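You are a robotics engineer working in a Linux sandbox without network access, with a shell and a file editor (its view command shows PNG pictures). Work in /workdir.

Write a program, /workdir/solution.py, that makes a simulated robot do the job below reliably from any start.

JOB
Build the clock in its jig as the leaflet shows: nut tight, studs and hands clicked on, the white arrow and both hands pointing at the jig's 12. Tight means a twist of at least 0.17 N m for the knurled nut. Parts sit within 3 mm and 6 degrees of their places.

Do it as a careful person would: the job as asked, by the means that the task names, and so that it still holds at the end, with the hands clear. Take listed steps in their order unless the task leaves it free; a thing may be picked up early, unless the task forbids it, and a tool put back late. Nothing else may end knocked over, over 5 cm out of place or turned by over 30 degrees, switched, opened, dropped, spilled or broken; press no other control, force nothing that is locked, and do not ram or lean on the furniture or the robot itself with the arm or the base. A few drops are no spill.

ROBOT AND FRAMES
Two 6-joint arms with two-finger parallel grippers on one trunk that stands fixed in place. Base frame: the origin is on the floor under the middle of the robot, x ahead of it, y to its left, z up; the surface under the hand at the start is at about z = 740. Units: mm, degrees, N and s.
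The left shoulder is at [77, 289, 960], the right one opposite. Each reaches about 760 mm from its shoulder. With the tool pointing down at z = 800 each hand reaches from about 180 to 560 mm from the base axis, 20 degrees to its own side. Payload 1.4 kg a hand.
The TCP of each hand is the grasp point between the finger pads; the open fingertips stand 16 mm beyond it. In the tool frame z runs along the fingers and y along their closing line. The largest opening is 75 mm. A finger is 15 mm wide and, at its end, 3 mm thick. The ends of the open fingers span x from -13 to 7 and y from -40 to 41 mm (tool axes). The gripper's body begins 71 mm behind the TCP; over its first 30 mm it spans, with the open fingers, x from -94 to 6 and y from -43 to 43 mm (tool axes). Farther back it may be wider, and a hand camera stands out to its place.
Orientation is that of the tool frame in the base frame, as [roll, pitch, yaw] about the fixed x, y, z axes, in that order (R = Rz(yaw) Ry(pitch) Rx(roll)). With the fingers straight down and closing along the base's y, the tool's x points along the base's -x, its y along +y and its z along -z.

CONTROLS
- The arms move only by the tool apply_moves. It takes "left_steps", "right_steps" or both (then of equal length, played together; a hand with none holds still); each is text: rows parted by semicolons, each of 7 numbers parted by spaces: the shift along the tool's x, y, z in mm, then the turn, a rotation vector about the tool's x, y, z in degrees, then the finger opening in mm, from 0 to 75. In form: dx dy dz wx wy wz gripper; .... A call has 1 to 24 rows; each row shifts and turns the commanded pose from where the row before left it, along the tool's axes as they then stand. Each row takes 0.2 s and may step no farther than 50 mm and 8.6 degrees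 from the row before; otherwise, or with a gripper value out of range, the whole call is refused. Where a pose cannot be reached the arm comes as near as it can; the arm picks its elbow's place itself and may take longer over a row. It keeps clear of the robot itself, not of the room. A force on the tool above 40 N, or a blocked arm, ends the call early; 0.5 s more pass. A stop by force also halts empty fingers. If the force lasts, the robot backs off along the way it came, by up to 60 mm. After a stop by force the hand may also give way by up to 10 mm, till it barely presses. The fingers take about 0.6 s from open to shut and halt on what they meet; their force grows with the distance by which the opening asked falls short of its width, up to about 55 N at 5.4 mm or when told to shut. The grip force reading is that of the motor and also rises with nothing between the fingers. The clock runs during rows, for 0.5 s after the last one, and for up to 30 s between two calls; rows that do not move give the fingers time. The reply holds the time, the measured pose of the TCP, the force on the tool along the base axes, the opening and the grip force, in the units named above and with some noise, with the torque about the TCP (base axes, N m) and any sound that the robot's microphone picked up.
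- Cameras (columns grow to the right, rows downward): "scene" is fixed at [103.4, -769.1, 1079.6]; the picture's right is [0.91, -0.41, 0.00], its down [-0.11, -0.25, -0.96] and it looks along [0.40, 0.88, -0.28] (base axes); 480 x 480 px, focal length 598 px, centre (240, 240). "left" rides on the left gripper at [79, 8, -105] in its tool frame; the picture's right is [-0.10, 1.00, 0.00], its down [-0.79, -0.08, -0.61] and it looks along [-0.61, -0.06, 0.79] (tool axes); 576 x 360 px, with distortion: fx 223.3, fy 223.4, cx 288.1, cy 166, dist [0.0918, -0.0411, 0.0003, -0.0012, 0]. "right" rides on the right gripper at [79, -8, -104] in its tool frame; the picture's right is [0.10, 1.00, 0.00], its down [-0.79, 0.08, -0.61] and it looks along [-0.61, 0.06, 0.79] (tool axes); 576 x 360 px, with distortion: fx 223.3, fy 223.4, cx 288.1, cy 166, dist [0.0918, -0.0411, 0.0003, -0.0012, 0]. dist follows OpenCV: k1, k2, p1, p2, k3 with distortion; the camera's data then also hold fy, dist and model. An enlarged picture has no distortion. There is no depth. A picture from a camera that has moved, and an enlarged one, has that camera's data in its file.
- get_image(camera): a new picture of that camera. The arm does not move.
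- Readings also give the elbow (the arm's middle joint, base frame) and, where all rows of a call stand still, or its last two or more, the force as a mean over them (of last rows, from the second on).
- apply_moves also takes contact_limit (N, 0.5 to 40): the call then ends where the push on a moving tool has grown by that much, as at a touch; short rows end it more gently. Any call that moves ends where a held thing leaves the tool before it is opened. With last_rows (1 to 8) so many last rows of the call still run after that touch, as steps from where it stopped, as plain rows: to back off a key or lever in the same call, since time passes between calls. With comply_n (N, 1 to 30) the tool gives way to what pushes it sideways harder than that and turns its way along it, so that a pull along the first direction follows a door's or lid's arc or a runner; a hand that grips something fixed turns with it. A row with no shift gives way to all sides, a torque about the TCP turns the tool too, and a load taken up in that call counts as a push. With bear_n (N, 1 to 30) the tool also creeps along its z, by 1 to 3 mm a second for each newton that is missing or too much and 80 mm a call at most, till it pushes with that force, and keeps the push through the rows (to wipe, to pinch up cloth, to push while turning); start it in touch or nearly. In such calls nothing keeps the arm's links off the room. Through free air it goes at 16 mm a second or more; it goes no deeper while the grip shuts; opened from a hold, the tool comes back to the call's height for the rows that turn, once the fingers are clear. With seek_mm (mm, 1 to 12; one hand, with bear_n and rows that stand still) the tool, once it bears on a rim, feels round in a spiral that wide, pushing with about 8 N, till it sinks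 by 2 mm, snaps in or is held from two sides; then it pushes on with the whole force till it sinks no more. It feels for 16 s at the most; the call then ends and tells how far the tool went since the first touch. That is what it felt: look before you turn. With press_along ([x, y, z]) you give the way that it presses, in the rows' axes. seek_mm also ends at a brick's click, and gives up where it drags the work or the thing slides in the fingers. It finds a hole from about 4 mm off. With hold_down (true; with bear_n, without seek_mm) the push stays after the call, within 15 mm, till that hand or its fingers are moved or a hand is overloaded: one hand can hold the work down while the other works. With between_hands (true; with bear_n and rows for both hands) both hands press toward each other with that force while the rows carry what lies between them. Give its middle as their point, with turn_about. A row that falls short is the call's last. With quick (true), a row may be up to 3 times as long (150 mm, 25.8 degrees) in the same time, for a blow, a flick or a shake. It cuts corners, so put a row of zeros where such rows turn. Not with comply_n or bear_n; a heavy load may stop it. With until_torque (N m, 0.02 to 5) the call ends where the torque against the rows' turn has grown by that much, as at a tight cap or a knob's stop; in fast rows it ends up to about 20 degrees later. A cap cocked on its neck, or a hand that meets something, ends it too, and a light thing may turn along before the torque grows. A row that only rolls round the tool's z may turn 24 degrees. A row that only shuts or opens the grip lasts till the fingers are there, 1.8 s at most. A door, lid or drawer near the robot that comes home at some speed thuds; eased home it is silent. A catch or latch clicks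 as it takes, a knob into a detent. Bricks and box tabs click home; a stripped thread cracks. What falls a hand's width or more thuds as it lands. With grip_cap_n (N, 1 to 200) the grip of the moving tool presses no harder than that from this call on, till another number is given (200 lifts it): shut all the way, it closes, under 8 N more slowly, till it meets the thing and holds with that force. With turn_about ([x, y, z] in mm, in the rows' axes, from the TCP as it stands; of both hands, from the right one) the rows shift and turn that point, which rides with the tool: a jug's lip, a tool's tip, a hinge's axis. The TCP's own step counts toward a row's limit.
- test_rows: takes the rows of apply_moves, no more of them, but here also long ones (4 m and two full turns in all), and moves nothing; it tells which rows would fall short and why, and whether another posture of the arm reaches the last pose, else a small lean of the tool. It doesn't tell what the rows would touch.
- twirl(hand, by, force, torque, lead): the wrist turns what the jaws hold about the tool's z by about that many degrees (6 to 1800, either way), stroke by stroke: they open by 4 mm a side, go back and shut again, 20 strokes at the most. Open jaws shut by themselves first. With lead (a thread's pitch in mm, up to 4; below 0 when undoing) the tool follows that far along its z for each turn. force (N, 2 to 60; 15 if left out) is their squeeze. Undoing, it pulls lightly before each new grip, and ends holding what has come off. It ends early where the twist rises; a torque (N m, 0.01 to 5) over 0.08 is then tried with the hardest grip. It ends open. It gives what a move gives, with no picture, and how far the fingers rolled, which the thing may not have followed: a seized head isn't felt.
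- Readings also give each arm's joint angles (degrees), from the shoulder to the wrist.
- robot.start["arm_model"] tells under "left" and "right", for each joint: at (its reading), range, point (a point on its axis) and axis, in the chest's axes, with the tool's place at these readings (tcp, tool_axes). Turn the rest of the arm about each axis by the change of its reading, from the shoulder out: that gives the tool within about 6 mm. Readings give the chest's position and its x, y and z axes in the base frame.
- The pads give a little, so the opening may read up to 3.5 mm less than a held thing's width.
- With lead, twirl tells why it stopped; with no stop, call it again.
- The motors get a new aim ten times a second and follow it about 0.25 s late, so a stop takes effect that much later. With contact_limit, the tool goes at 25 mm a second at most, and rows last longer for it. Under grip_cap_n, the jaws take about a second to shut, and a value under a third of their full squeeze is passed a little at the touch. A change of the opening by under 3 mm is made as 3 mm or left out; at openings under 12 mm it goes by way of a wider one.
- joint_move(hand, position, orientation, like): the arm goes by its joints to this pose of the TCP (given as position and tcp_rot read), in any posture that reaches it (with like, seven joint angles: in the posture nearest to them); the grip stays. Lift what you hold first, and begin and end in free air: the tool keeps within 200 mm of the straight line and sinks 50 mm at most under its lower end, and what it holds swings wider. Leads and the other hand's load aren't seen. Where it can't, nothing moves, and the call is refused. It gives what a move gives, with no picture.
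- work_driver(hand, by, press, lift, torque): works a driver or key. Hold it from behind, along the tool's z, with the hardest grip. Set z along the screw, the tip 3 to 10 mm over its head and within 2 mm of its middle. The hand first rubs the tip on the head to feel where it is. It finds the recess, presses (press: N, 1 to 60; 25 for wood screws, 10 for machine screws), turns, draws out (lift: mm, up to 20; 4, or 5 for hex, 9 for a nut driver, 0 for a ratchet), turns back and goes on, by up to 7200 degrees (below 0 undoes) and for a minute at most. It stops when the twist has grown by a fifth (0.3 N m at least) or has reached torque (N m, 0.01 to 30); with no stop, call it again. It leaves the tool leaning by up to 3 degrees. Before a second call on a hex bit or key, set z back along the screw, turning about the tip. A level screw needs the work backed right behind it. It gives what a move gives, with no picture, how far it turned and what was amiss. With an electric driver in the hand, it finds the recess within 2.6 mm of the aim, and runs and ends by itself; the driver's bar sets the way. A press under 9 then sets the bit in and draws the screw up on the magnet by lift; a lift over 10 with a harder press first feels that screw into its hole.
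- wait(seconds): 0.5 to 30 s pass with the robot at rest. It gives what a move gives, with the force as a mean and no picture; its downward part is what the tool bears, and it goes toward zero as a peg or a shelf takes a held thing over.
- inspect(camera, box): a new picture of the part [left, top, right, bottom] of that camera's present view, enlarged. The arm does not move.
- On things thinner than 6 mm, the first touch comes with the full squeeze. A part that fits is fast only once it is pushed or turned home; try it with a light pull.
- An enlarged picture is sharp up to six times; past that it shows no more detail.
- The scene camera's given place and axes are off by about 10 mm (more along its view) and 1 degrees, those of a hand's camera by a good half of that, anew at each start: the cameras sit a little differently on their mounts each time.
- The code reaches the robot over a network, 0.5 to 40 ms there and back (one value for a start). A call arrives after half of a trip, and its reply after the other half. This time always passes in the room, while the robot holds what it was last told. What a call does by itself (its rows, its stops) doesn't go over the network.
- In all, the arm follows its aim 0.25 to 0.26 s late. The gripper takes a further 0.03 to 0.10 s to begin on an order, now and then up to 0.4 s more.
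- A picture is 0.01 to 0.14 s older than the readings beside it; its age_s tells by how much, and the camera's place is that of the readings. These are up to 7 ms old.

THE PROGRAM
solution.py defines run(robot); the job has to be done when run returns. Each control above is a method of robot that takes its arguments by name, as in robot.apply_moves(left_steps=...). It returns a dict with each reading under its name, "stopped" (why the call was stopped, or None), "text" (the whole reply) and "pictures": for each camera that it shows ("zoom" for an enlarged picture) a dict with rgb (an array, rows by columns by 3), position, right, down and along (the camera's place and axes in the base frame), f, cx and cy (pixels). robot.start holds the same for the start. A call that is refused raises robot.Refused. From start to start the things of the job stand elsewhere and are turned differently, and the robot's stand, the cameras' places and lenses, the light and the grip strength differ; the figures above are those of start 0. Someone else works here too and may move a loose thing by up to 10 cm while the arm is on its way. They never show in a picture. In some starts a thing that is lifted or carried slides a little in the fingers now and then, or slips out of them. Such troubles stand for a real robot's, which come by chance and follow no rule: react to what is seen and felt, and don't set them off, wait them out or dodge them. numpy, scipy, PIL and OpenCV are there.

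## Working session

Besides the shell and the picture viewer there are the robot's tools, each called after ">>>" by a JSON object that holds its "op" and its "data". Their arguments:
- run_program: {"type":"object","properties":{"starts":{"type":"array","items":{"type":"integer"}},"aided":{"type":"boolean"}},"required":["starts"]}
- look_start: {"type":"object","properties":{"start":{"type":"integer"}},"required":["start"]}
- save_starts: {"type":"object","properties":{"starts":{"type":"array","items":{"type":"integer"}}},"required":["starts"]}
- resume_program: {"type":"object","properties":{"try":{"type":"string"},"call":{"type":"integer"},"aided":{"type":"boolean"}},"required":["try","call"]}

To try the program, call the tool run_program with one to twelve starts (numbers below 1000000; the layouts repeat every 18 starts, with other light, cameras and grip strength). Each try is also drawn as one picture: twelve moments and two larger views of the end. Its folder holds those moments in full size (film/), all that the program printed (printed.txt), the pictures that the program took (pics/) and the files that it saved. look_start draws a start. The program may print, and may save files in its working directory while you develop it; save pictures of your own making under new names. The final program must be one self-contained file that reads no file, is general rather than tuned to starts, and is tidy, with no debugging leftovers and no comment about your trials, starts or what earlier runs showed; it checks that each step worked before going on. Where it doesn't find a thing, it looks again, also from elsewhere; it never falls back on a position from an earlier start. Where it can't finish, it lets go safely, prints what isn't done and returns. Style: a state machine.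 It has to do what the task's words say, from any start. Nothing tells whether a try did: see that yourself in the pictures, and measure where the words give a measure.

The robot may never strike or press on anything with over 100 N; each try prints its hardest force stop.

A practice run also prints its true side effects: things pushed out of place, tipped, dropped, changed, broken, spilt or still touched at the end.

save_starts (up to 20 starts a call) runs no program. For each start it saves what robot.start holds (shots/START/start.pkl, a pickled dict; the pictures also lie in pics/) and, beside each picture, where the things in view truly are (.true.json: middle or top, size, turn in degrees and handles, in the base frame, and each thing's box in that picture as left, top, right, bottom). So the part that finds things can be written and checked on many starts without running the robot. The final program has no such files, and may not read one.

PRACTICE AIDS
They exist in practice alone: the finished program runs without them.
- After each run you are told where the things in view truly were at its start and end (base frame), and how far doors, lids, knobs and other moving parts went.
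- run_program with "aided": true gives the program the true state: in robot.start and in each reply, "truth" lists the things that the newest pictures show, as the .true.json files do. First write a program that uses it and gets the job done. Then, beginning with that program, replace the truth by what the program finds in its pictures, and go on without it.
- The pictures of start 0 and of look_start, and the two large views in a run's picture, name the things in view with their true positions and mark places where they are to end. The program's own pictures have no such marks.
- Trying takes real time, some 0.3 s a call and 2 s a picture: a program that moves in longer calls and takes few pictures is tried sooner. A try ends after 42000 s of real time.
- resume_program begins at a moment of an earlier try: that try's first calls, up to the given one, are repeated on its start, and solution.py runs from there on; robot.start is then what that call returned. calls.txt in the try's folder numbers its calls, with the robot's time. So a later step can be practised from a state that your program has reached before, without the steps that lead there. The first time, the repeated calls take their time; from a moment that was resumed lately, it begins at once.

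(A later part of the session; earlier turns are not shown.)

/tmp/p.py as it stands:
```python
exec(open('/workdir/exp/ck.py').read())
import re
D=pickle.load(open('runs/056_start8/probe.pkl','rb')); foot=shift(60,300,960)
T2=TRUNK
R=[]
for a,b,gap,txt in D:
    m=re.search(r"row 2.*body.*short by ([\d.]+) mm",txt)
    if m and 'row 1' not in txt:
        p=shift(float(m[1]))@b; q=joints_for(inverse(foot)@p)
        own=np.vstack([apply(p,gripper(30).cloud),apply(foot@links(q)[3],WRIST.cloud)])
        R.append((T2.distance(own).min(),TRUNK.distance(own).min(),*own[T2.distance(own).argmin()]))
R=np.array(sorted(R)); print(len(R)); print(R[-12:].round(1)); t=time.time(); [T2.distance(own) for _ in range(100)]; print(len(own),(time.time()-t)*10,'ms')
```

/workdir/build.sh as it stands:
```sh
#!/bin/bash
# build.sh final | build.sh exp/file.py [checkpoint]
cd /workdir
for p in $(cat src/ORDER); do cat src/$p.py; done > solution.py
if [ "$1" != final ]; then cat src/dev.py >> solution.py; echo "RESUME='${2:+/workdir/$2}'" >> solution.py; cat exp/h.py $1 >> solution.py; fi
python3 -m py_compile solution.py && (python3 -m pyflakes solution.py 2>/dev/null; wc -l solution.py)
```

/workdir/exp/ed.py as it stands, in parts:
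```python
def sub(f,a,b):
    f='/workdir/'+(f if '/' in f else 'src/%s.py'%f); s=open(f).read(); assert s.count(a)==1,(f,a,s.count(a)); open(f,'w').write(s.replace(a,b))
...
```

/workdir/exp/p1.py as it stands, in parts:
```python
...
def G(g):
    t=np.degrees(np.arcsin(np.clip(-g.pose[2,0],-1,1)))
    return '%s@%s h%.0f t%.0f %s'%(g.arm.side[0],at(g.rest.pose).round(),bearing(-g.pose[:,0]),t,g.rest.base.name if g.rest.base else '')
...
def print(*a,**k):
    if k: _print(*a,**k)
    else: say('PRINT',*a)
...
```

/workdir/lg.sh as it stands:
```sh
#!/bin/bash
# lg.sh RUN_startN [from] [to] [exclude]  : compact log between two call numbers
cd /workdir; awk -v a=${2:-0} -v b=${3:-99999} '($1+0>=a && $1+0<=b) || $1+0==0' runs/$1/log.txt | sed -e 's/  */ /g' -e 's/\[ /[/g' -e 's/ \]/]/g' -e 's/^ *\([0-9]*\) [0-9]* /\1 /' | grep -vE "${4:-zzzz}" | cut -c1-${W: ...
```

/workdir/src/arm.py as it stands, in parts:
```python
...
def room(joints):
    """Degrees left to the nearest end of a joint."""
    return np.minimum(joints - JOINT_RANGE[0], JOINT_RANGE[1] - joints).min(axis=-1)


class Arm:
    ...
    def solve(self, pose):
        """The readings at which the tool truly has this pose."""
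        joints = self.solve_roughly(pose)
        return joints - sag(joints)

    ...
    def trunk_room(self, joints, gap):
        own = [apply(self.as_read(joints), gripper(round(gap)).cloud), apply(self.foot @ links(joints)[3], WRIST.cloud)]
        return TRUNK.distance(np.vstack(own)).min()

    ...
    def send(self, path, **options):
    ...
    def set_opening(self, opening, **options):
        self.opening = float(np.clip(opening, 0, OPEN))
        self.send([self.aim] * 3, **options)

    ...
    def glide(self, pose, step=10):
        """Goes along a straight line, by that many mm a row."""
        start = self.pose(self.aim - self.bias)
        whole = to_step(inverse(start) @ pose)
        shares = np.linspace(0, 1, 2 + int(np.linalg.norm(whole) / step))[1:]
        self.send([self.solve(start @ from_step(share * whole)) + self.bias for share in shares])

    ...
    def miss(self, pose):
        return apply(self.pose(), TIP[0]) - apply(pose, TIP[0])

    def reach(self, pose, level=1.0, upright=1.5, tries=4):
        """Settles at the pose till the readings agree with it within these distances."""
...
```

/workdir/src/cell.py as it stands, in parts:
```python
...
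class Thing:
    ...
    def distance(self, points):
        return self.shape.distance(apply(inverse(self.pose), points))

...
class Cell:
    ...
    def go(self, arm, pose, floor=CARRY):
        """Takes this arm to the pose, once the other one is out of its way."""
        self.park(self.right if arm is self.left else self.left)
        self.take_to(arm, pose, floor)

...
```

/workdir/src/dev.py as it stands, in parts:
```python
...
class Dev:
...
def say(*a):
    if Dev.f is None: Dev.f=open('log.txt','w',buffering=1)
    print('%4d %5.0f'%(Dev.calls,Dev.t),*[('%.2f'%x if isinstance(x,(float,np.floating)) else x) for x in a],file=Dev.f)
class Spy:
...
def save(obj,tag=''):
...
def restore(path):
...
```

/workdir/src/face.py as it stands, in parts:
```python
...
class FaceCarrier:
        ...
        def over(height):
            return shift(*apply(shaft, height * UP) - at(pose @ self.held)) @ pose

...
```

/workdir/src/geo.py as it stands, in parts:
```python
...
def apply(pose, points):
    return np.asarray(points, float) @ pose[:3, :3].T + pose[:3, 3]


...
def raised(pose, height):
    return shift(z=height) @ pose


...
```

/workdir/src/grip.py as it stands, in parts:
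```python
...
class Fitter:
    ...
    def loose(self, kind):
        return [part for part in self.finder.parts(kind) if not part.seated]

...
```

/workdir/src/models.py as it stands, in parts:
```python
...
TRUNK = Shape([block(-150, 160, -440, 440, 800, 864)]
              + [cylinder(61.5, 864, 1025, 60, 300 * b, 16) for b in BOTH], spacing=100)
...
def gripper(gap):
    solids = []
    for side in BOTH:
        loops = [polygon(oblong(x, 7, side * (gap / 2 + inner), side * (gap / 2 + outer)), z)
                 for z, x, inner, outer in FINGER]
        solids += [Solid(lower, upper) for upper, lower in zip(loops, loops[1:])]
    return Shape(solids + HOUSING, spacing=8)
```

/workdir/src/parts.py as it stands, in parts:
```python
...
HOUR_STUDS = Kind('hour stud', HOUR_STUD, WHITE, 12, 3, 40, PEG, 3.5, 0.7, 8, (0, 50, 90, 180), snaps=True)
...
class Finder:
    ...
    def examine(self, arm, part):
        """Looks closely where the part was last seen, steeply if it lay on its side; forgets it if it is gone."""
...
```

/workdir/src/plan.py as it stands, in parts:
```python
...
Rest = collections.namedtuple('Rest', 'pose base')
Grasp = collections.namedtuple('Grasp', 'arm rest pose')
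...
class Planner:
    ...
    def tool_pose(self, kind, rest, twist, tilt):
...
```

```bash
cd /workdir && cat exp/x1.py | cut -c1-200; cat exp/h.py | cut -c1-200; cat exp/ck.py | cut -c1-200; cat exp/ed.py; grep -n "def pointing" -A6 src/geo.py
```

```text
exec(open('/workdir/exp/p1.py').read().split("def run(robot):")[0])
def snap(arm,p,tag):
    v=arm.look(p,40,masked=False); overlay(v,[],tag,'x')
def run(robot):
    spy=Spy(robot); job=Dev.job=restore('/workdir/runs/073_start97/ck_1050.pkl'); Dev.calls=2000
    cell=job.cell; arm=cell.left; arm.take(robot.start); arm.opening=0; arm.aim=arm.joints
    p=np.array([364.9,-16.7,762.])
    snap(arm,p,'held')
    for cap in (7,3,1):
        arm.set_opening(0,grip_cap_n=cap); snap(arm,p,'cap %d'%cap)
    arm.set_opening(26); snap(arm,p,'open')
    say('END')
# offline: load a checkpoint with the current sources
exec(open('/workdir/exp/lib3.py').read())
class _R:
    class Refused(Exception): pass
def load(path):
    class U(pickle.Unpickler):
        def persistent_load(s,k): return _R if k=='robot' else globals()[k]
    return U(open('/workdir/runs/'+path+'.pkl','rb')).load()
def G(g):
    t=np.degrees(np.arcsin(np.clip(-g.pose[2,0],-1,1)))
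    return '%s@%s h%.0f t%.0f %s'%(g.arm.side[0],at(g.rest.pose).round(),bearing(-g.pose[:,0]),t,g.rest.base.name if g.rest.base else '')
def picture(run,n):
    import json
    d=json.load(open('/workdir/runs/%s/pics/%03d_zoom.json'%(run,n))); d['rgb']=cv2.imread('/workdir/runs/%s/pics/%03d_zoom.png'%(run,n))[:,:,::-1].copy(); return d
def view_of(arm,run,n,gap=75):
    d=picture(run,n); arm.joints=joints_for(inverse(arm.foot)@camera_pose(d)@inverse(arm.mount)); v=View(arm,d); v.rgb=d['rgb']; v.call=n
    v.cover(gripper(gap),v.tool,2+v.focal/300); return v
def sub(f,a,b):
    f='/workdir/'+(f if '/' in f else 'src/%s.py'%f); s=open(f).read(); assert s.count(a)==1,(f,a,s.count(a)); open(f,'w').write(s.replace(a,b))
def between(f,a,z,b):
    f='/workdir/'+(f if '/' in f else 'src/%s.py'%f); s=open(f).read(); assert s.count(a)==1,(f,a,s.count(a)); i=s.index(a); j=s.index(z,i+len(a)) if z else len(s); open(f,'w').write(s[:i]+b+s[j:])
120:def pointing(heading, tilt):
121-    """The tool's axes: fingers down, then swung by the tilt toward the heading; the camera behind."""
122-    return rz(heading) @ ry(180 - tilt)
```

```bash
cd /workdir && cat > exp/x2.py <<'E'
exec(open('/workdir/exp/p1.py').read().split("def run(robot):")[0])
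def run(robot):
    spy=Spy(robot); job=Dev.job=restore('/workdir/runs/081_start121/ck_1156.pkl'); Dev.calls=2000
    cell=job.cell; arm=cell.right
    part=job.fitter.loose(HOUR_STUDS)[0]
    job.fitter.finder.examine(arm,part)
    rest=Rest(part.pose,None)
    for twist,tilt in ((270,-10),(260,-15)):
        pose=job.fitter.planner.tool_pose(HOUR_STUDS,rest,twist,tilt)
        say('grasp',G(Grasp(arm,rest,pose)),arm.solve(pose).round(1),'err',arm.errors.round(1))
        arm.set_opening(26); cell.go(arm,over(pose)); arm.reach(over(pose,22),tries=1)
        for h in (22,19,16,13,10,8,6,4,2):
            p=over(pose,h) if h>6 else raised(pose,h)
            j=arm.solve(p)+arm.bias
            arm.send([j]*3)
            say('h',h,'miss',arm.miss(p).round(1),'dj',(arm.joints-j).round(1),'F',arm.force,'T',arm.torque,'trunk read %.1f true %.1f'%(arm.trunk_room(arm.joints,26),TRUNK.distance(apply(arm.pose(),gripper(26).cloud)).min()),'elbow',Dev.last['right_elbow'])
            if np.linalg.norm(arm.force)>12: break
        import PIL.Image
        PIL.Image.fromarray(robot.get_image(camera='scene')['pictures']['scene']['rgb']).save('scene%d.png'%twist)
        arm.glide(over(pose))
    say('END')
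E
./build.sh exp/x2.py
```

```text
2483 solution.py
```

>>> {"op": "resume_program", "data": {"try": "081_start121", "call": 1156}}

```text
start 121: the program crashed; ended at 1818 s after 9 calls; force stops 0; side effects: none; picture: runs/082_start121/film.png
truly, at the start (base frame, mm): clock jig middle [419.0, 174.0, 764.0], turned 176.0 degrees; clock movement middle [411.0, -9.0, 773.0], turned -158.0 degrees; rubber gasket middle [303.0, -260.0, 759.0], turned -90.0 degrees; poured clock face middle [359.0, 504.0, 782.0], turned -75.0 degrees; brass washer middle [238.0, -260.0, 758.0], turned -90.0 degrees; knurled nut middle [426.0, -143.0, 754.0], turned 20.0 degrees; quarter stud middle [173.0, -74.0, 748.0], turned 154.0 degrees; hour stud middle [265.0, -116.0, 759.0], turned -90.0 degrees; hour stud middle [360.0, -162.0, 755.0], turned -13.0 degrees; quarter stud middle [167.0, -232.0, 748.0], turned 111.0 degrees; hour stud middle [315.0, -2.0, 746.0], turned -114.0 degrees; hour stud middle [221.0, -116.0, 759.0], turned -90.0 degrees; quarter stud middle [265.0, -160.0, 759.0], turned -90.0 degrees; hour stud middle [309.0, -204.0, 759.0], turned -90.0 degrees; hour stud middle [235.0, 65.0, 746.0], turned 4.0 degrees; quarter stud middle [333.0, -112.0, 757.0], turned 80.0 degrees
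truly, at the end (base frame, mm): clock jig middle [419.0, 174.0, 764.0], turned 176.0 degrees; clock movement middle [419.0, 176.0, 790.0], turned 176.0 degrees; rubber gasket middle [420.0, 184.0, 780.0], turned -36.0 degrees; poured clock face middle [420.0, 184.0, 785.0], turned 176.0 degrees; brass washer middle [420.0, 184.0, 789.0], turned -170.0 degrees; knurled nut middle [420.0, 184.0, 795.0], turned 40.0 degrees; quarter stud middle [337.0, 190.0, 790.0], turned 140.0 degrees; hour stud middle [458.0, 109.0, 790.0], turned -53.0 degrees; hour stud middle [467.0, 254.0, 790.0], turned 56.0 degrees; quarter stud middle [415.0, 101.0, 790.0], turned -102.0 degrees; hour stud middle [315.0, -2.0, 746.0], turned -114.0 degrees; hour stud middle [345.0, 147.0, 790.0], turned -33.0 degrees; quarter stud middle [504.0, 179.0, 790.0], turned -84.0 degrees; hour stud middle [374.0, 114.0, 790.0], turned -52.0 degrees; hour stud middle [383.0, 260.0, 790.0], turned 68.0 degrees; quarter stud middle [426.0, 268.0, 790.0], turned 134.0 degrees
Traceback (most recent call last):
  File "solution.py", line 2473, in run
    arm.set_opening(26); cell.go(arm,over(pose)); arm.reach(over(pose,22),tries=1)
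                         ~~~~~~~^^^^^^^^^^^^^^^^
  File "solution.py", line 1026, in go
    self.take_to(arm, pose, floor)
    ~~~~~~~~~~~~^^^^^^^^^^^^^^^^^^
  File "solution.py", line 1004, in take_to
    arm.travel(self.lowered(arm, path) if arm.load else path)
    ~~~~~~~~~~^^^^^^^^^^^^^^^^^^^^^^^^^^^^^^^^^^^^^^^^^^^^^^^
  File "solution.py", line 794, in travel
    self.send(path + path[-1:])
    ~~~~~~~~~^^^^^^^^^^^^^^^^^^
  File "solution.py", line 740, in send
    raise Trouble(f"the {self.side} arm was stopped: {reply['stopped'] or 'out of reach'}")
<run_path>.Trouble: the right arm was stopped: out of reach
```

```bash
cd /workdir && cut -c1-330 runs/082_start121/log.txt
```

```text
2005  1808    recognise hour stud True 0.76/0.69/1.00 [319.9  -2.6 745.7] y65 l90.1
2005  1808 grasp r@[320.  -3. 746.] h-25 t-80  [ 74.6 124.6  23.8 167.2  76.1  47.6] err [ 0.3  0.4 -0.1 -2.   0.6 -5.  -2.6  2.9  3.   0.2 -0.6 -0.  -4.   0.2 -0.6  0.3 -1.3]
2006  1811    opening 26 r [317.5  -0.6 875. ] F [ 0.12 -0.15 -0.14] gap 27.0
2008  1817    >> apply_moves right hand out of reach, approached as far as the arm can: row 1 (row 1: the arm would meet the robot's body; short by 18.0 mm and 6.0 degrees)
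```

```bash
cd /workdir && sed -i 's/part=job.fitter.loose(HOUR_STUDS)\[0\]/part=min(job.fitter.loose(HOUR_STUDS),key=lambda p:p.pose[0,3])/' exp/x2.py && ./build.sh exp/x2.py
```

```text
2483 solution.py
```

>>> {"op": "resume_program", "data": {"try": "081_start121", "call": 1156}}

```text
start 121: the program crashed; ended at 1815 s after 8 calls; force stops 1, the hardest at 84 N; side effects: ck board is still touched; picture: runs/083_start121/film.png
truly, at the start (base frame, mm): clock jig middle [419.0, 174.0, 764.0], turned 176.0 degrees; clock movement middle [411.0, -9.0, 773.0], turned -158.0 degrees; rubber gasket middle [303.0, -260.0, 759.0], turned -90.0 degrees; poured clock face middle [359.0, 504.0, 782.0], turned -75.0 degrees; brass washer middle [238.0, -260.0, 758.0], turned -90.0 degrees; knurled nut middle [426.0, -143.0, 754.0], turned 20.0 degrees; quarter stud middle [173.0, -74.0, 748.0], turned 154.0 degrees; hour stud middle [265.0, -116.0, 759.0], turned -90.0 degrees; hour stud middle [360.0, -162.0, 755.0], turned -13.0 degrees; quarter stud middle [167.0, -232.0, 748.0], turned 111.0 degrees; hour stud middle [315.0, -2.0, 746.0], turned -114.0 degrees; hour stud middle [221.0, -116.0, 759.0], turned -90.0 degrees; quarter stud middle [265.0, -160.0, 759.0], turned -90.0 degrees; hour stud middle [309.0, -204.0, 759.0], turned -90.0 degrees; hour stud middle [235.0, 65.0, 746.0], turned 4.0 degrees; quarter stud middle [333.0, -112.0, 757.0], turned 80.0 degrees
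truly, at the end (base frame, mm): clock jig middle [419.0, 174.0, 764.0], turned 176.0 degrees; clock movement middle [419.0, 176.0, 790.0], turned 176.0 degrees; poured clock face middle [420.0, 184.0, 785.0], turned 176.0 degrees; brass washer middle [420.0, 184.0, 789.0], turned -170.0 degrees; knurled nut middle [420.0, 184.0, 795.0], turned 40.0 degrees; quarter stud middle [337.0, 190.0, 790.0], turned 140.0 degrees; hour stud middle [458.0, 109.0, 790.0], turned -53.0 degrees; hour stud middle [467.0, 254.0, 790.0], turned 56.0 degrees; quarter stud middle [415.0, 101.0, 790.0], turned -102.0 degrees; hour stud middle [345.0, 147.0, 790.0], turned -33.0 degrees; quarter stud middle [504.0, 179.0, 790.0], turned -84.0 degrees; hour stud middle [374.0, 114.0, 790.0], turned -52.0 degrees; hour stud middle [383.0, 260.0, 790.0], turned 68.0 degrees; quarter stud middle [426.0, 268.0, 790.0], turned 134.0 degrees; hour stud middle [177.0, -141.0, 746.0], turned 105.0 degrees; hour stud middle [351.0, 231.0, 790.0], turned -33.0 degrees
Traceback (most recent call last):
  File "solution.py", line 2473, in run
    arm.set_opening(26); cell.go(arm,over(pose)); arm.reach(over(pose,22),tries=1)
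                         ~~~~~~~^^^^^^^^^^^^^^^^
  File "solution.py", line 1026, in go
    self.take_to(arm, pose, floor)
    ~~~~~~~~~~~~^^^^^^^^^^^^^^^^^^
  File "solution.py", line 1004, in take_to
    arm.travel(self.lowered(arm, path) if arm.load else path)
    ~~~~~~~~~~^^^^^^^^^^^^^^^^^^^^^^^^^^^^^^^^^^^^^^^^^^^^^^^
  File "solution.py", line 794, in travel
    self.send(path + path[-1:])
    ~~~~~~~~~^^^^^^^^^^^^^^^^^^
  File "solution.py", line 740, in send
    raise Trouble(f"the {self.side} arm was stopped: {reply['stopped'] or 'out of reach'}")
<run_path>.Trouble: the right arm was stopped: stopped in row 19 (right hand): the force on the tool passed its limit at 84 N (the readings are from after the stop); the commanded pose is now the measured one
```

```bash
cd /workdir && cut -c1-250 runs/083_start121/log.txt
```

```text
2005  1808    recognise hour stud True 0.72/0.63/1.00 [ 180.6 -145.6  746. ] y111 l90.0
2005  1808 grasp r@[ 181. -146.  746.] h-166 t-80  [ 34.9 117.4  34.2 132.5 -21.2   0.6] err [ 0.3  0.4 -0.1 -2.   0.6 -5.  -2.6  2.9  3.   0.2 -0.6 -0.  -4.   0.2 -0.6  0.3 -1.3]
2006  1810    opening 26 r [ 214.7 -114.4  865.5] F [0.   0.04 0.  ] gap 27.0
2007  1814    >> apply_moves stopped in row 19 (right hand): the force on the tool passed its limit at 84 N (the readings are from after the stop); the commanded pose is now the measured one
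```

```bash
cd /workdir && python3 - <<'E'
exec(open('exp/ed.py').read())
sub('exp/x2.py',"for twist,tilt in ((270,-10),(260,-15)):","for twist,tilt in ((270,80),(260,75)):")
sub('exp/x2.py',"        arm.set_opening(26); cell.go","        assert room(arm.solve(pose))>0 and room(arm.solve(over(pose)))>0\n        arm.set_opening(26); cell.go")
E
./build.sh exp/x2.py
```

```text
2484 solution.py
```

>>> {"op": "resume_program", "data": {"try": "081_start121", "call": 1156}}

```text
start 121: the program ran to its end; ended at 1839 s after 28 calls; force stops 0; side effects: none; picture: runs/084_start121/film.png
truly, at the start (base frame, mm): clock jig middle [419.0, 174.0, 764.0], turned 176.0 degrees; clock movement middle [411.0, -9.0, 773.0], turned -158.0 degrees; rubber gasket middle [303.0, -260.0, 759.0], turned -90.0 degrees; poured clock face middle [359.0, 504.0, 782.0], turned -75.0 degrees; brass washer middle [238.0, -260.0, 758.0], turned -90.0 degrees; knurled nut middle [426.0, -143.0, 754.0], turned 20.0 degrees; quarter stud middle [173.0, -74.0, 748.0], turned 154.0 degrees; hour stud middle [265.0, -116.0, 759.0], turned -90.0 degrees; hour stud middle [360.0, -162.0, 755.0], turned -13.0 degrees; quarter stud middle [167.0, -232.0, 748.0], turned 111.0 degrees; hour stud middle [315.0, -2.0, 746.0], turned -114.0 degrees; hour stud middle [221.0, -116.0, 759.0], turned -90.0 degrees; quarter stud middle [265.0, -160.0, 759.0], turned -90.0 degrees; hour stud middle [309.0, -204.0, 759.0], turned -90.0 degrees; hour stud middle [235.0, 65.0, 746.0], turned 4.0 degrees; quarter stud middle [333.0, -112.0, 757.0], turned 80.0 degrees
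truly, at the end (base frame, mm): clock jig middle [419.0, 174.0, 764.0], turned 176.0 degrees; clock movement middle [419.0, 176.0, 790.0], turned 176.0 degrees; poured clock face middle [420.0, 184.0, 785.0], turned 176.0 degrees; brass washer middle [420.0, 184.0, 789.0], turned -170.0 degrees; knurled nut middle [420.0, 184.0, 795.0], turned 40.0 degrees; quarter stud middle [337.0, 190.0, 790.0], turned 140.0 degrees; hour stud middle [458.0, 109.0, 790.0], turned -53.0 degrees; hour stud middle [467.0, 254.0, 790.0], turned 56.0 degrees; quarter stud middle [415.0, 101.0, 790.0], turned -102.0 degrees; hour stud middle [315.0, -2.0, 746.0], turned -114.0 degrees; hour stud middle [345.0, 147.0, 790.0], turned -33.0 degrees; quarter stud middle [504.0, 179.0, 790.0], turned -84.0 degrees; hour stud middle [374.0, 114.0, 790.0], turned -52.0 degrees; hour stud middle [383.0, 260.0, 790.0], turned 68.0 degrees; quarter stud middle [426.0, 268.0, 790.0], turned 134.0 degrees; hour stud middle [177.0, -141.0, 746.0], turned 105.0 degrees
```

```bash
cd /workdir && cut -c1-250 runs/084_start121/log.txt
```

```text
2005  1808    recognise hour stud True 0.72/0.63/1.00 [ 180.6 -145.6  746. ] y111 l90.0
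2005  1808 grasp r@[ 181. -146.  746.] h14 t-10  [ 42.1  26.9 133.9  30.7  -6.1  33. ] err [ 0.3  0.4 -0.1 -2.   0.6 -5.  -2.6  2.9  3.   0.2 -0.6 -0.  -4.   0.2 -0.6  0.3 -1.3]
2006  1810    opening 26 r [ 214.7 -114.4  865.5] F [0.   0.05 0.  ] gap 27.0
2009  1817    reach r [-0.6 -0.3  0.3] F [ 0.2 -0.2  1. ] gap 27.0
2010  1818 h 22 miss [-0.6 -0.3  0.3] dj [-0.  -0.  -0.   0.3 -0.2 -0.2] F [ 0.04 -0.16  0.15] T [0.02 0.01 0.  ] trunk read 28.6 true 23.9 elbow [165.9, -213.0, 1197.1]
2011  1819 h 19 miss [ 1.8 -0.1  1.6] dj [-0.3 -0.  -0.5  0.7 -0.1 -0.5] F [0.95 0.21 0.27] T [-0.02  0.03 -0.01] trunk read 26.8 true 22.2 elbow [165.9, -213.0, 1197.1]
2012  1820 h 16 miss [3.2 0.  2.6] dj [-0.4 -0.1 -0.8  1.  -0.  -0.6] F [ 2.64 -0.03  2.79] T [-0.08  0.    0.04] trunk read 24.7 true 20.1 elbow [164.9, -212.0, 1197.1]
2013  1821 h 13 miss [6.9 1.3 5.3] dj [-0.5 -0.5 -1.4  1.6  0.3 -0.8] F [4.13 0.73 6.78] T [-0.11 -0.06  0.04] trunk read 24.0 true 19.4 elbow [163.9, -212.9, 1197.0]
2014  1822 h 10 miss [10.5  2.8  7.9] dj [-0.7 -0.9 -2.   2.1  0.5 -0.9] F [ 5.24  0.21 10.44] T [-0.15 -0.12  0.09] trunk read 23.2 true 18.6 elbow [162.0, -214.0, 1198.1]
2015  1824 h 8 miss [12.8  3.4  9.7] dj [-0.7 -1.3 -2.2  2.3  0.8 -0.9] F [ 5.41  0.44 13.  ] T [-0.14 -0.16  0.09] trunk read 22.5 true 18.0 elbow [161.0, -214.0, 1198.9]
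2016  1825 grasp r@[ 181. -146.  746.] h4 t-15  [ 38.   29.8 131.8  33.8  -9.7  38.2] err [ 0.3  0.4 -0.1 -2.   0.6 -5.  -2.6  2.9  3.   0.2 -0.6 -0.  -4.   0.2 -0.6  0.3 -1.3]
2017  1826    opening 26 r [ 224.1 -128.2  790.9] F [-1.37 -0.48  0.18] gap 27.0
2020  1832    reach r [-0.6 -1.1 -0.4] F [0.1 0.1 0.4] gap 27.0
2021  1833 h 22 miss [-0.5 -0.9 -0.4] dj [-0.1 -0.   0.3 -0.1  0.2  0.1] F [-0.45 -0.65  0.04] T [-0.04 -0.02  0.02] trunk read 31.6 true 27.4 elbow [182.0, -215.0, 1190.9]
2022  1834 h 19 miss [3.2 0.2 2.3] dj [-0.3 -0.1 -0.6  0.7  0.3 -0.2] F [ 0.78 -0.06 -0.05] T [ 0.   -0.01  0.02] trunk read 31.2 true 27.0 elbow [182.0, -215.0, 1190.9]
2023  1835 h 16 miss [ 3.5 -0.2  3. ] dj [-0.3 -0.1 -0.8  1.1  0.4 -0.4] F [ 2.21 -0.1   3.17] T [-0.05 -0.03  0.02] trunk read 28.9 true 24.7 elbow [181.1, -214.0, 1191.1]
2024  1836 h 13 miss [7.  0.4 5.8] dj [-0.7 -0.5 -1.3  1.7  0.4 -0.6] F [ 3.5  -0.45  5.06] T [-0.07 -0.01  0.03] trunk read 28.6 true 24.4 elbow [179.9, -215.1, 1191.0]
2025  1838 h 10 miss [10.9  1.   8.4] dj [-1.  -0.7 -2.1  2.5  0.7 -0.8] F [ 6.84 -0.3  10.4 ] T [-0.16 -0.1   0.08] trunk read 28.0 true 23.8 elbow [179.0, -214.8, 1192.1]
2026  1839 END
```

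```bash
cd /workdir && W=200 ./lg.sh 081_start110 828 875 "checkpoint"; grep -n "over(" src/*.py | grep -v "arc_over\|cover(" | cut -c1-150
```

```text
828 LOWER 3.3 l [0.4 -0. 1.7] F [-2.3 1.5 0.] gap 14.5
829 see look QUARTER_STUD 0.86/0.54 [609.3 98.7 789.8] yaw 18.6 lean 0.5
829 held vs plan [-0.1 -0.1 0.] [0.1 2. -0.1]
830 see refit ? 0.86/0.47 [610.4 183.5 781.8] yaw -1.2 lean 0.1
830 SEEN [0.7 0.6 2.2] 
830 FELT quarter stud True
831 settle press [0 0 -7] l [0.2 0.3 -0.5] F [3.2 -0.7 7.1] gap 14.5
832 >> apply_moves heard: snap
832 settle press [0 0 -11] l [-1. 1.1 -3.2] F [-3.8 1.3 10.4] gap 14.5
835 opening 30 l [605.8 99.7 807.6] F [-0.51 0.34 -0.17] gap 30.4
836 plan quarter stud [376.2 -184.8 747.2] y-176 l90 r@[376. -185. 747.] h4 t45 > r@[419. -175. 757.] h-49 t-35 tray > l@[419. -175. 757.] h-49 t45 tray > l@[694. 182. 788.] h-11 t45 face
842 recognise quarter stud True 0.69/0.47/1.00 [376.9 -185. 745.9] y2 l90.1
842 plan True quarter stud [376.9 -185. 745.9] y-176 l90 r@[377. -185. 746.] h4 t45 > r@[419. -175. 757.] h-49 t-35 tray > l@[419. -175. 757.] h-49 t45 tray > l@[694. 182. 788.] h-11 t45 face
842 plan quarter stud [376.9 -185. 745.9] y-176 l90 r@[377. -185. 746.] h4 t45 > r@[419. -175. 757.] h-49 t-35 tray > l@[419. -175. 757.] h-49 t45 tray > l@[694. 182. 788.] h-11 t45 face
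842 LEG quarter stud l90 r@[377. -185. 746.] h4 t45 > r@[419. -175. 757.] h-49 t-35 tray
843 opening 30 r [369.4 -180.6 876.5] F [0.16 0.11 0.] gap 28.6
846 reach r [-0.6 -1. -0.8] F [0.5 0.6 -0.4] gap 28.6
847 see look QUARTER_STUD 0.68/1.00 [377.1 -185.1 748.4] yaw -1.7 lean 90.1
848 >> apply_moves stopped in row 6 (right hand): the force on the tool passed its limit at 40 N (the readings are from after the stop); the commanded pose is now the measured one
849 PRINT Trying again: the right arm was stopped: stopped in row 6 (right hand): the force on the tool passed its limit at 40 N (the readings are from after the stop); the commanded pose is now the m
851 opening 30 r [359.1 -186.3 757.2] F [-1.51 -1.02 2.48] gap 28.6
852 plan quarter stud [377.1 -185.1 748.4] y-176 l90 r@[377. -185. 748.] h4 t45 > r@[419. -175. 757.] h-49 t-35 tray > l@[419. -175. 757.] h-49 t45 tray > l@[694. 182. 788.] h-11 t45 face
855 recognise quarter stud True 0.67/0.46/1.00 [377.7 -186.1 747.1] y5 l90.0
855 plan quarter stud [377.7 -186.1 747.1] y-176 l90 r@[378. -186. 747.] h4 t45 > r@[419. -175. 757.] h-49 t-35 tray > l@[419. -175. 757.] h-49 t45 tray > l@[694. 182. 788.] h-11 t45 face
855 LEG quarter stud l90 r@[378. -186. 747.] h4 t45 > r@[419. -175. 757.] h-49 t-35 tray
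856 opening 30 r [367.5 -178.2 877.6] F [0.23 0.15 0.03] gap 29.9
859 reach r [-1.8 -0.5 -1.6] F [0.1 -0.5 -1.] gap 29.9
860 see look QUARTER_STUD 0.69/1.00 [377.7 -185.7 748.4] yaw 48.8 lean 90.1
861 reach r [0.2 -0.2 0.2] F [-0.4 0.1 -1.3] gap 29.9
862 see look QUARTER_STUD 0.68/1.00 [377.5 -184.6 748.2] yaw -35.6 lean 90.0
863 LOWER 2.9 r [361.9 -187.2 756.4] F [-5.7 -1.1 10.4] gap 29.9
864 opening 0 r [363.2 -186.6 756.5] F [-3.06 -0.72 7.08] gap 15.0
865 opening 0 r [363.2 -186.7 756.5] F [-1.38 -0.3 3.87] gap 14.5
870 reach r [0.1 -0.4 -0.5] F [1.5 0.4 0.3] gap 14.5
871 see look QUARTER_STUD 0.72/0.47 [418.6 -174.7 774.5] yaw 130.6 lean 11.1
871 held vs plan [1.1 -0.1 -0.] [-0.1 -1.1 -0.]
872 see refit TRAY 0.84/0.47 [459.6 -104.6 740.9] yaw 0.7 lean 0.0
873 reach r [0. 0.3 -0.9] F [3.2 -0.7 -1.7] gap 14.5
874 LOWER 7.6 r [0.4 -0.1 6.] F [-1. 0.2 3.1] gap 14.5
875 see look QUARTER_STUD 0.75/0.51 [420.2 -165. 763.3] yaw 130.3 lean 11.1
875 held vs plan [0.7 -0.1 0.3] [-0.1 -2.3 -0.]
src/face.py:105:        def over(height):
src/face.py:116:                arm.reach(over(PIN_TOP + 8), 1, 3, 2)
src/face.py:119:            arm.settle(over(THREAD_TOP + 2))
src/face.py:121:                arm.settle(over(THREAD_TOP - 6), (0, 0, -1))
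src/face.py:123:                    arm.stir(over(THREAD_TOP - 4), 1, 2)
src/grip.py:68:        self.cell.go(arm, over(pose))
src/grip.py:69:        arm.reach(over(pose, 22), tries=1)
src/grip.py:83:        arm.glide(over(pose), 7)
src/grip.py:103:        self.cell.go(self.arm, over(grasp.pose))
src/grip.py:210:        self.arm.glide(over(self.arm.pose()), 7)
src/grip.py:224:        self.cell.go(arm, over(base.pose @ hold))
src/grip.py:354:                take.arm.glide(over(take.arm.pose()), 7)
src/job.py:56:                arm.glide(over(arm.pose()))
src/plan.py:17:def over(pose, height=HOVER):
src/plan.py:130:        return all(self.cell.free(grasp.arm, over(grasp.pose, height), gap, 0.5, [part]) for height, gap in stations)
```

```bash
cd /workdir && python3 - <<'E'
import glob,re,collections
legs=collections.Counter()
for f in sorted(glob.glob('runs/0[678]?_start*/log.txt')):
    run=f.split('/')[1]
    if run[:3] not in('064','066','068','070','072','073','081'): continue
    leg=prev=''
    for l in open(f):
        l=re.sub(' +',' ',l.strip())
        if ' LEG ' in l:
            leg=l; t=re.findall(r' t(-?\d+)',l); legs[5*round(int(t[0])/5)]+=1
        if 'STATE' in l: leg=l
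        if ('>> ' in l and ('passed its limit' in l or 'blocked' in l)) or 'in the way' in l:
            print(run,l.split()[0],re.findall(r'row \d+|at \d+ N|in the way',l),'|',leg[leg.find('LEG')+4:][:95],'| prev',prev[:50])
        if ' see ' not in l: prev=l
print(sorted(legs.items()))
E
```

```text
070_start67 1176 ['row 9', 'at 55 N'] | hour stud l90 r@[ 180. -145. 744.] h14 t-10 > r@[365. -75. 755.] h30 t-10 | prev 1169 1971 reach r [-1. -0.5 -1. ] F [-0.2 -0.9 -0.
070_start72 1040 ['row 1', 'at 40 N'] | hour stud l0 l@[ 323. -162. 757.] h-60 t15 > l@[539. 215. 788.] h-9 t15 face | prev 1038 1745 reach l [-0.2 -0.7 1.1] F [ 0.6 -1.1 1. 
070_start74 1417 ['row 1', 'at 79 N'] | hour stud l0 l@[ 407. -171. 757.] h-49 t35 > l@[652. 257. 788.] h-10 t35 face | prev 1415 2408 reach l [-0.9 0.7 -0.8] F [-3. 3.3 0. ] 
073_start92 1524 ['row 1', 'at 124 N'] | hour stud l90 l@[537. 363. 755.] h-31 t5 > l@[440. 255. 746.] h90 t5 | prev 1523 2690 LOWER 32.0 l [532.4 368. 794. ] F [-5.1 
073_start97 1102 ['row 1', 'at 113 N'] | hour stud l0 l@[362. -12. 757.] h-39 t10 > l@[506. 267. 788.] h1 t10 face | prev 1100 1841 reach l [ 0. -0.1 0.1] F [ 1.2 -1.2 0.2]
081_start103 296 ['in the way'] | movement l7 l@[421. -9. 739.] h30 t9 > l@[425. 182. 762.] h6 t10 jig | prev 293 261 reach l [ 2.8 -4.1 17.9] F [-2.2 1.1 6.3] 
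081_start103 1219 ['in the way'] | hour stud l90 r@[ 181. -146. 746.] h4 t-10 > r@[365. -75. 755.] h20 t-10 | prev 1216 1968 reach r [-0.5 -0.6 -0.1] F [-1.2 -0.3 0.
081_start110 848 ['row 6', 'at 40 N'] | quarter stud l90 r@[ 377. -185. 746.] h4 t45 > r@[ 419. -175. 757.] h-49 t-35 tray | prev 846 1437 reach r [-0.6 -1. -0.8] F [ 0.5 0.6 -0.4]
081_start121 1169 ['row 16', 'at 40 N'] | hour stud l90 r@[ 181. -145. 744.] h4 t-15 > r@[365. -75. 755.] h20 t-10 | prev 1167 1828 reach r [-0.5 -0.1 -0.1] F [-1.2 0.5 -1.
081_start121 1183 ['in the way'] | hour stud l90 r@[ 180. -146. 745.] h15 t-10 > r@[365. -75. 755.] h30 t-10 | prev 1180 1853 reach r [-0.6 -0.4 -0.6] F [-0.3 -0.4 -0
081_start121 1196 ['in the way'] | hour stud l90 r@[ 180. -145. 746.] h-6 t-10 > r@[365. -75. 755.] h10 t-10 | prev 1193 1878 reach r [-0.8 -0.2 -0.6] F [-1.1 0.2 -0.
081_start121 1211 ['in the way'] | hour stud l90 r@[ 182. -145. 746.] h14 t-15 > r@[365. -75. 755.] h30 t-10 | prev 1208 1912 reach r [-0.1 -0.2 -0.5] F [-0.7 -0.6 0.
081_start121 1224 ['in the way'] | hour stud l90 r@[ 180. -145. 746.] h-6 t-10 > r@[365. -75. 755.] h10 t-10 | prev 1221 1936 reach r [-1.2 -0.8 -1.2] F [ 0.1 0. -1.9
081_start121 1237 ['in the way'] | hour stud l90 r@[ 180. -145. 746.] h-6 t-10 > r@[365. -75. 755.] h10 t-10 | prev 1234 1961 reach r [-0.6 0. -0.6] F [ 1. -0.8 0. ] 
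081_start121 1252 ['in the way'] | hour stud l90 r@[ 182. -145. 746.] h15 t-15 > r@[365. -75. 755.] h30 t-10 | prev 1249 1996 reach r [-0.1 -0.6 -0.3] F [-0.5 0. -0.2
081_start121 1265 ['in the way'] | hour stud l90 r@[ 180. -145. 746.] h-5 t-10 > r@[365. -75. 755.] h10 t-10 | prev 1262 2020 reach r [-0.8 -0.8 -0.5] F [-1.2 -0.6 1.
081_start121 1278 ['in the way'] | hour stud l90 r@[ 181. -145. 746.] h-6 t-10 > r@[365. -75. 755.] h10 t-10 | prev 1275 2044 reach r [-0.4 -1. -0.8] F [-0.5 -0.1 0.4
081_start121 1293 ['in the way'] | hour stud l90 r@[ 182. -145. 746.] h15 t-15 > r@[365. -75. 755.] h30 t-10 | prev 1290 2080 reach r [-1.6 -1.2 -0.4] F [ 0.6 -0.3 -0
[(-35, 12), (-30, 3), (-25, 6), (-20, 7), (-15, 19), (-10, 41), (-5, 11), (0, 12), (5, 12), (10, 726), (15, 142), (20, 147), (25, 190), (30, 93), (35, 56), (40, 45), (45, 181), (50, 125), (60, 1)]
```

```bash
cd /workdir && W=170 ./lg.sh 081_start103 270 312 "checkpoint|plan "; echo; W=150 ./lg.sh 081_start118 715 760 "checkpoint|plan |see refit|settle"; echo; W=150 ./lg.sh 081_start120 1298 1356 "checkpoint|plan |see refit|settle|opening"
```

```text
271 recognise washer True 0.83/0.79/1.00 [242.6 -262. 756.7] y0 l0.0
276 recognise movement True 0.75/0.67/0.93 [417.1 -11.3 739.5] y-68 l7.9
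276 LEG movement l8 l@[417. -11. 739.] h-17 t14 > l@[425. 182. 762.] h-44 t10 jig
277 opening 22 l [377.5 23.2 870.8] F [-0.11 0.6 -0.01] gap 21.7
280 reach l [-0.1 0.2 -0.5] F [-0.1 0. 0.2] gap 21.7
281 see look MOVEMENT 0.53/0.90 [420.4 -11.7 738.8] yaw -68.3 lean 8.1
282 reach l [-0.7 -0.8 0.8] F [0.6 0.1 0.4] gap 21.7
283 see look MOVEMENT 0.35/0.88 [421.1 -9.3 739.1] yaw -68.6 lean 7.7
283 PRINT Trying again: the movement has moved.
285 opening 22 l [417.9 -6.9 779.3] F [-0.14 0.23 0.03] gap 21.7
289 recognise movement True 0.72/0.62/0.93 [420.5 -9.1 738.5] y-71 l6.7
289 LEG movement l7 l@[421. -9. 739.] h30 t9 > l@[425. 182. 762.] h6 t10 jig
290 opening 22 l [387.7 10. 858.9] F [-0.2 0.55 -0.13] gap 21.7
293 reach l [2.8 -4.1 17.9] F [-2.2 1.1 6.3] gap 21.7
294 see look MOVEMENT 0.58/0.89 [422.1 -4.8 739.] yaw -71.7 lean 6.8
296 PRINT Trying again: something is in the way of the left hand.
298 opening 22 l [425.8 -10.1 818.6] F [-0.12 1.06 6.24] gap 21.7
302 recognise movement True 0.70/0.65/0.93 [425.8 -8.9 740.8] y-80 l6.1
302 LEG movement l6 l@[426. -9. 741.] h-70 t16 > l@[425. 182. 762.] h-84 t10 jig
303 opening 22 l [390.8 18.2 859.3] F [-0.23 0.44 -0.2] gap 21.7
306 reach l [-0.8 1. -1.] F [-1.2 0.8 -0.3] gap 21.7
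307 see look MOVEMENT 0.65/0.93 [424.7 -8.3 741.9] yaw -81.2 lean 6.0
309 reach l [-1. 0.1 -1.] F [0.1 0.3 -1.2] gap 21.7
310 see look MOVEMENT 0.60/0.90 [424.1 -9.7 742.5] yaw -81.3 lean 6.0
311 opening 0 l [424.4 -3.5 780.6] F [0.15 0.04 0.16] gap 6.6
312 opening 0 l [424.4 -3.5 780.6] F [0.47 -0.11 -0.08] gap 6.6

716 reach l [0. -0.1 1.5] F [2.1 -0.3 0.] gap 35.6
717 opening 0 l [563.5 191.5 812.3] F [0.12 0.27 0.19] gap 20.8
718 TURN 24 True 0.06
719 opening 36 l [564.1 193.4 812.1] F [-2.65 0.8 -0.35] gap 35.6
725 see view_face FACE 0.83/0.87 [562.6 193. 783.3] yaw 95.6 lean 0.0
726 see view_face FACE 0.90/0.66 [562.8 193.4 783.5] yaw 95.7 lean 0.1
727 INJIG [0. 1.3 2.9 -0.1 0.2 -2.4]
728 opening 0 l [469. 201.5 970.2] F [0.14 -0.06 -0.07] gap 0.0
732 reach l [-0.9 -0.2 -1.5] F [1.1 0.5 0.] gap 0.0
740 see view_face FACE 0.82/0.92 [563.3 191.5 783.3] yaw 98.5 lean 0.1
741 see view_face FACE 0.90/0.70 [563.4 191.5 783.4] yaw 98.5 lean 0.1
742 INJIG [-1. 0.5 3.2 -0.1 0.1 0.6]
746 reach l [-1. 0.9 -2.9] F [2.6 -1. 0.] gap 35.0
749 reach l [0.9 -0.8 2.3] F [-2.6 0.2 -0.5] gap 35.0
750 opening 0 l [565.2 189.9 815.8] F [1.46 -0.4 1.23] gap 20.8
751 >> apply_moves stopped in row 21 (left hand): the torque grew by the amount asked; the commanded pose is now the measured one
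752 TURN 24 False 0.01
753 opening 36 l [564.5 193.5 815.6] F [-0.16 0.03 0.12] gap 35.6
755 reach l [-0.8 -0.1 -0.4] F [-5.4 1.2 -0.3] gap 35.6
756 opening 0 l [563.4 190.3 818.8] F [-1.13 0.34 1.08] gap 4.3
756 PRINT TIGHTEN: the fingers missed the nut.
758 opening 16 l [564.1 190.6 819.1] F [3.82 -0.75 1.68] gap 16.2

1300 see misfit HOUR_STUD 0.13/0.76 [578.7 230.8 786.5] yaw 42.1 lean 0.1
1300 MISFIT hour stud None
1303 recognise hour stud True 0.58/0.49/1.00 [579.9 221.2 794.5] y105 l90.0
1306 recognise hour stud True 0.60/0.53/1.00 [579.7 220.8 794.6] y104 l90.0
1306 LEG hour stud l90 l@[580. 221. 795.] h-73 t50 > l@[579. 231. 788.] h102 t-40 face
1310 reach l [0.1 -0.9 1.3] F [-0.8 -0.4 -0.3] gap 25.9
1311 see look HOUR_STUD 0.31/1.00 [579.4 220.6 796.2] yaw 80.6 lean 90.0
1311 PRINT Trying again: the hour stud has moved.
1317 recognise hour stud True 0.59/0.53/1.00 [579.7 219.5 794.6] y104 l90.0
1317 LEG hour stud l90 l@[580. 220. 795.] h-74 t60 > l@[579. 231. 788.] h102 t-30 face
1321 reach l [-2. 0.3 0.7] F [-2.2 -1.1 -0.1] gap 25.9
1322 see look HOUR_STUD 0.39/1.00 [580.5 220.1 794.1] yaw 111.1 lean 90.0
1322 PRINT Trying again: the hour stud has moved.
1328 recognise hour stud True 0.66/0.58/1.00 [577.8 226.8 792.3] y-108 l35.0
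1331 recognise hour stud True 0.68/0.60/1.00 [578.5 227. 791.8] y-110 l35.0
1331 LEG hour stud l35 l@[578. 227. 792.] h-110 t-20 > l@[534. 92. 788.] h-18 t15 face
1336 reach l [-2.1 0.4 -2.5] F [-0.1 -0.2 0.5] gap 26.5
1337 see look HOUR_STUD 0.66/1.00 [580.2 229.5 793.4] yaw -109.7 lean 35.0
1339 reach l [-0.1 0.3 -1.] F [-1.6 0.9 -0.6] gap 26.5
1340 see look HOUR_STUD 0.35/1.00 [581.6 233.1 793.4] yaw -109.7 lean 35.0
1340 PRINT Trying again: the hour stud has moved.
1347 recognise hour stud True 0.71/0.61/1.00 [580.5 230.6 788.] y-160 l0.0
1350 recognise hour stud True 0.72/0.66/0.96 [580.2 230. 788.1] y-159 l0.0
1350 LEG hour stud l0 l@[580. 230. 788.] h-9 t20 > l@[579. 231. 788.] h-8 t20 face
1354 reach l [0.4 -0.1 -1.1] F [-2.5 0.5 -0.1] gap 27.3
1355 see look HOUR_STUD 0.71/0.92 [580. 228.2 788.2] yaw -159.2 lean 0.1
1356 reach l [-0.7 0.3 1.1] F [-0.3 -0.3 0.1] gap 27.3
```

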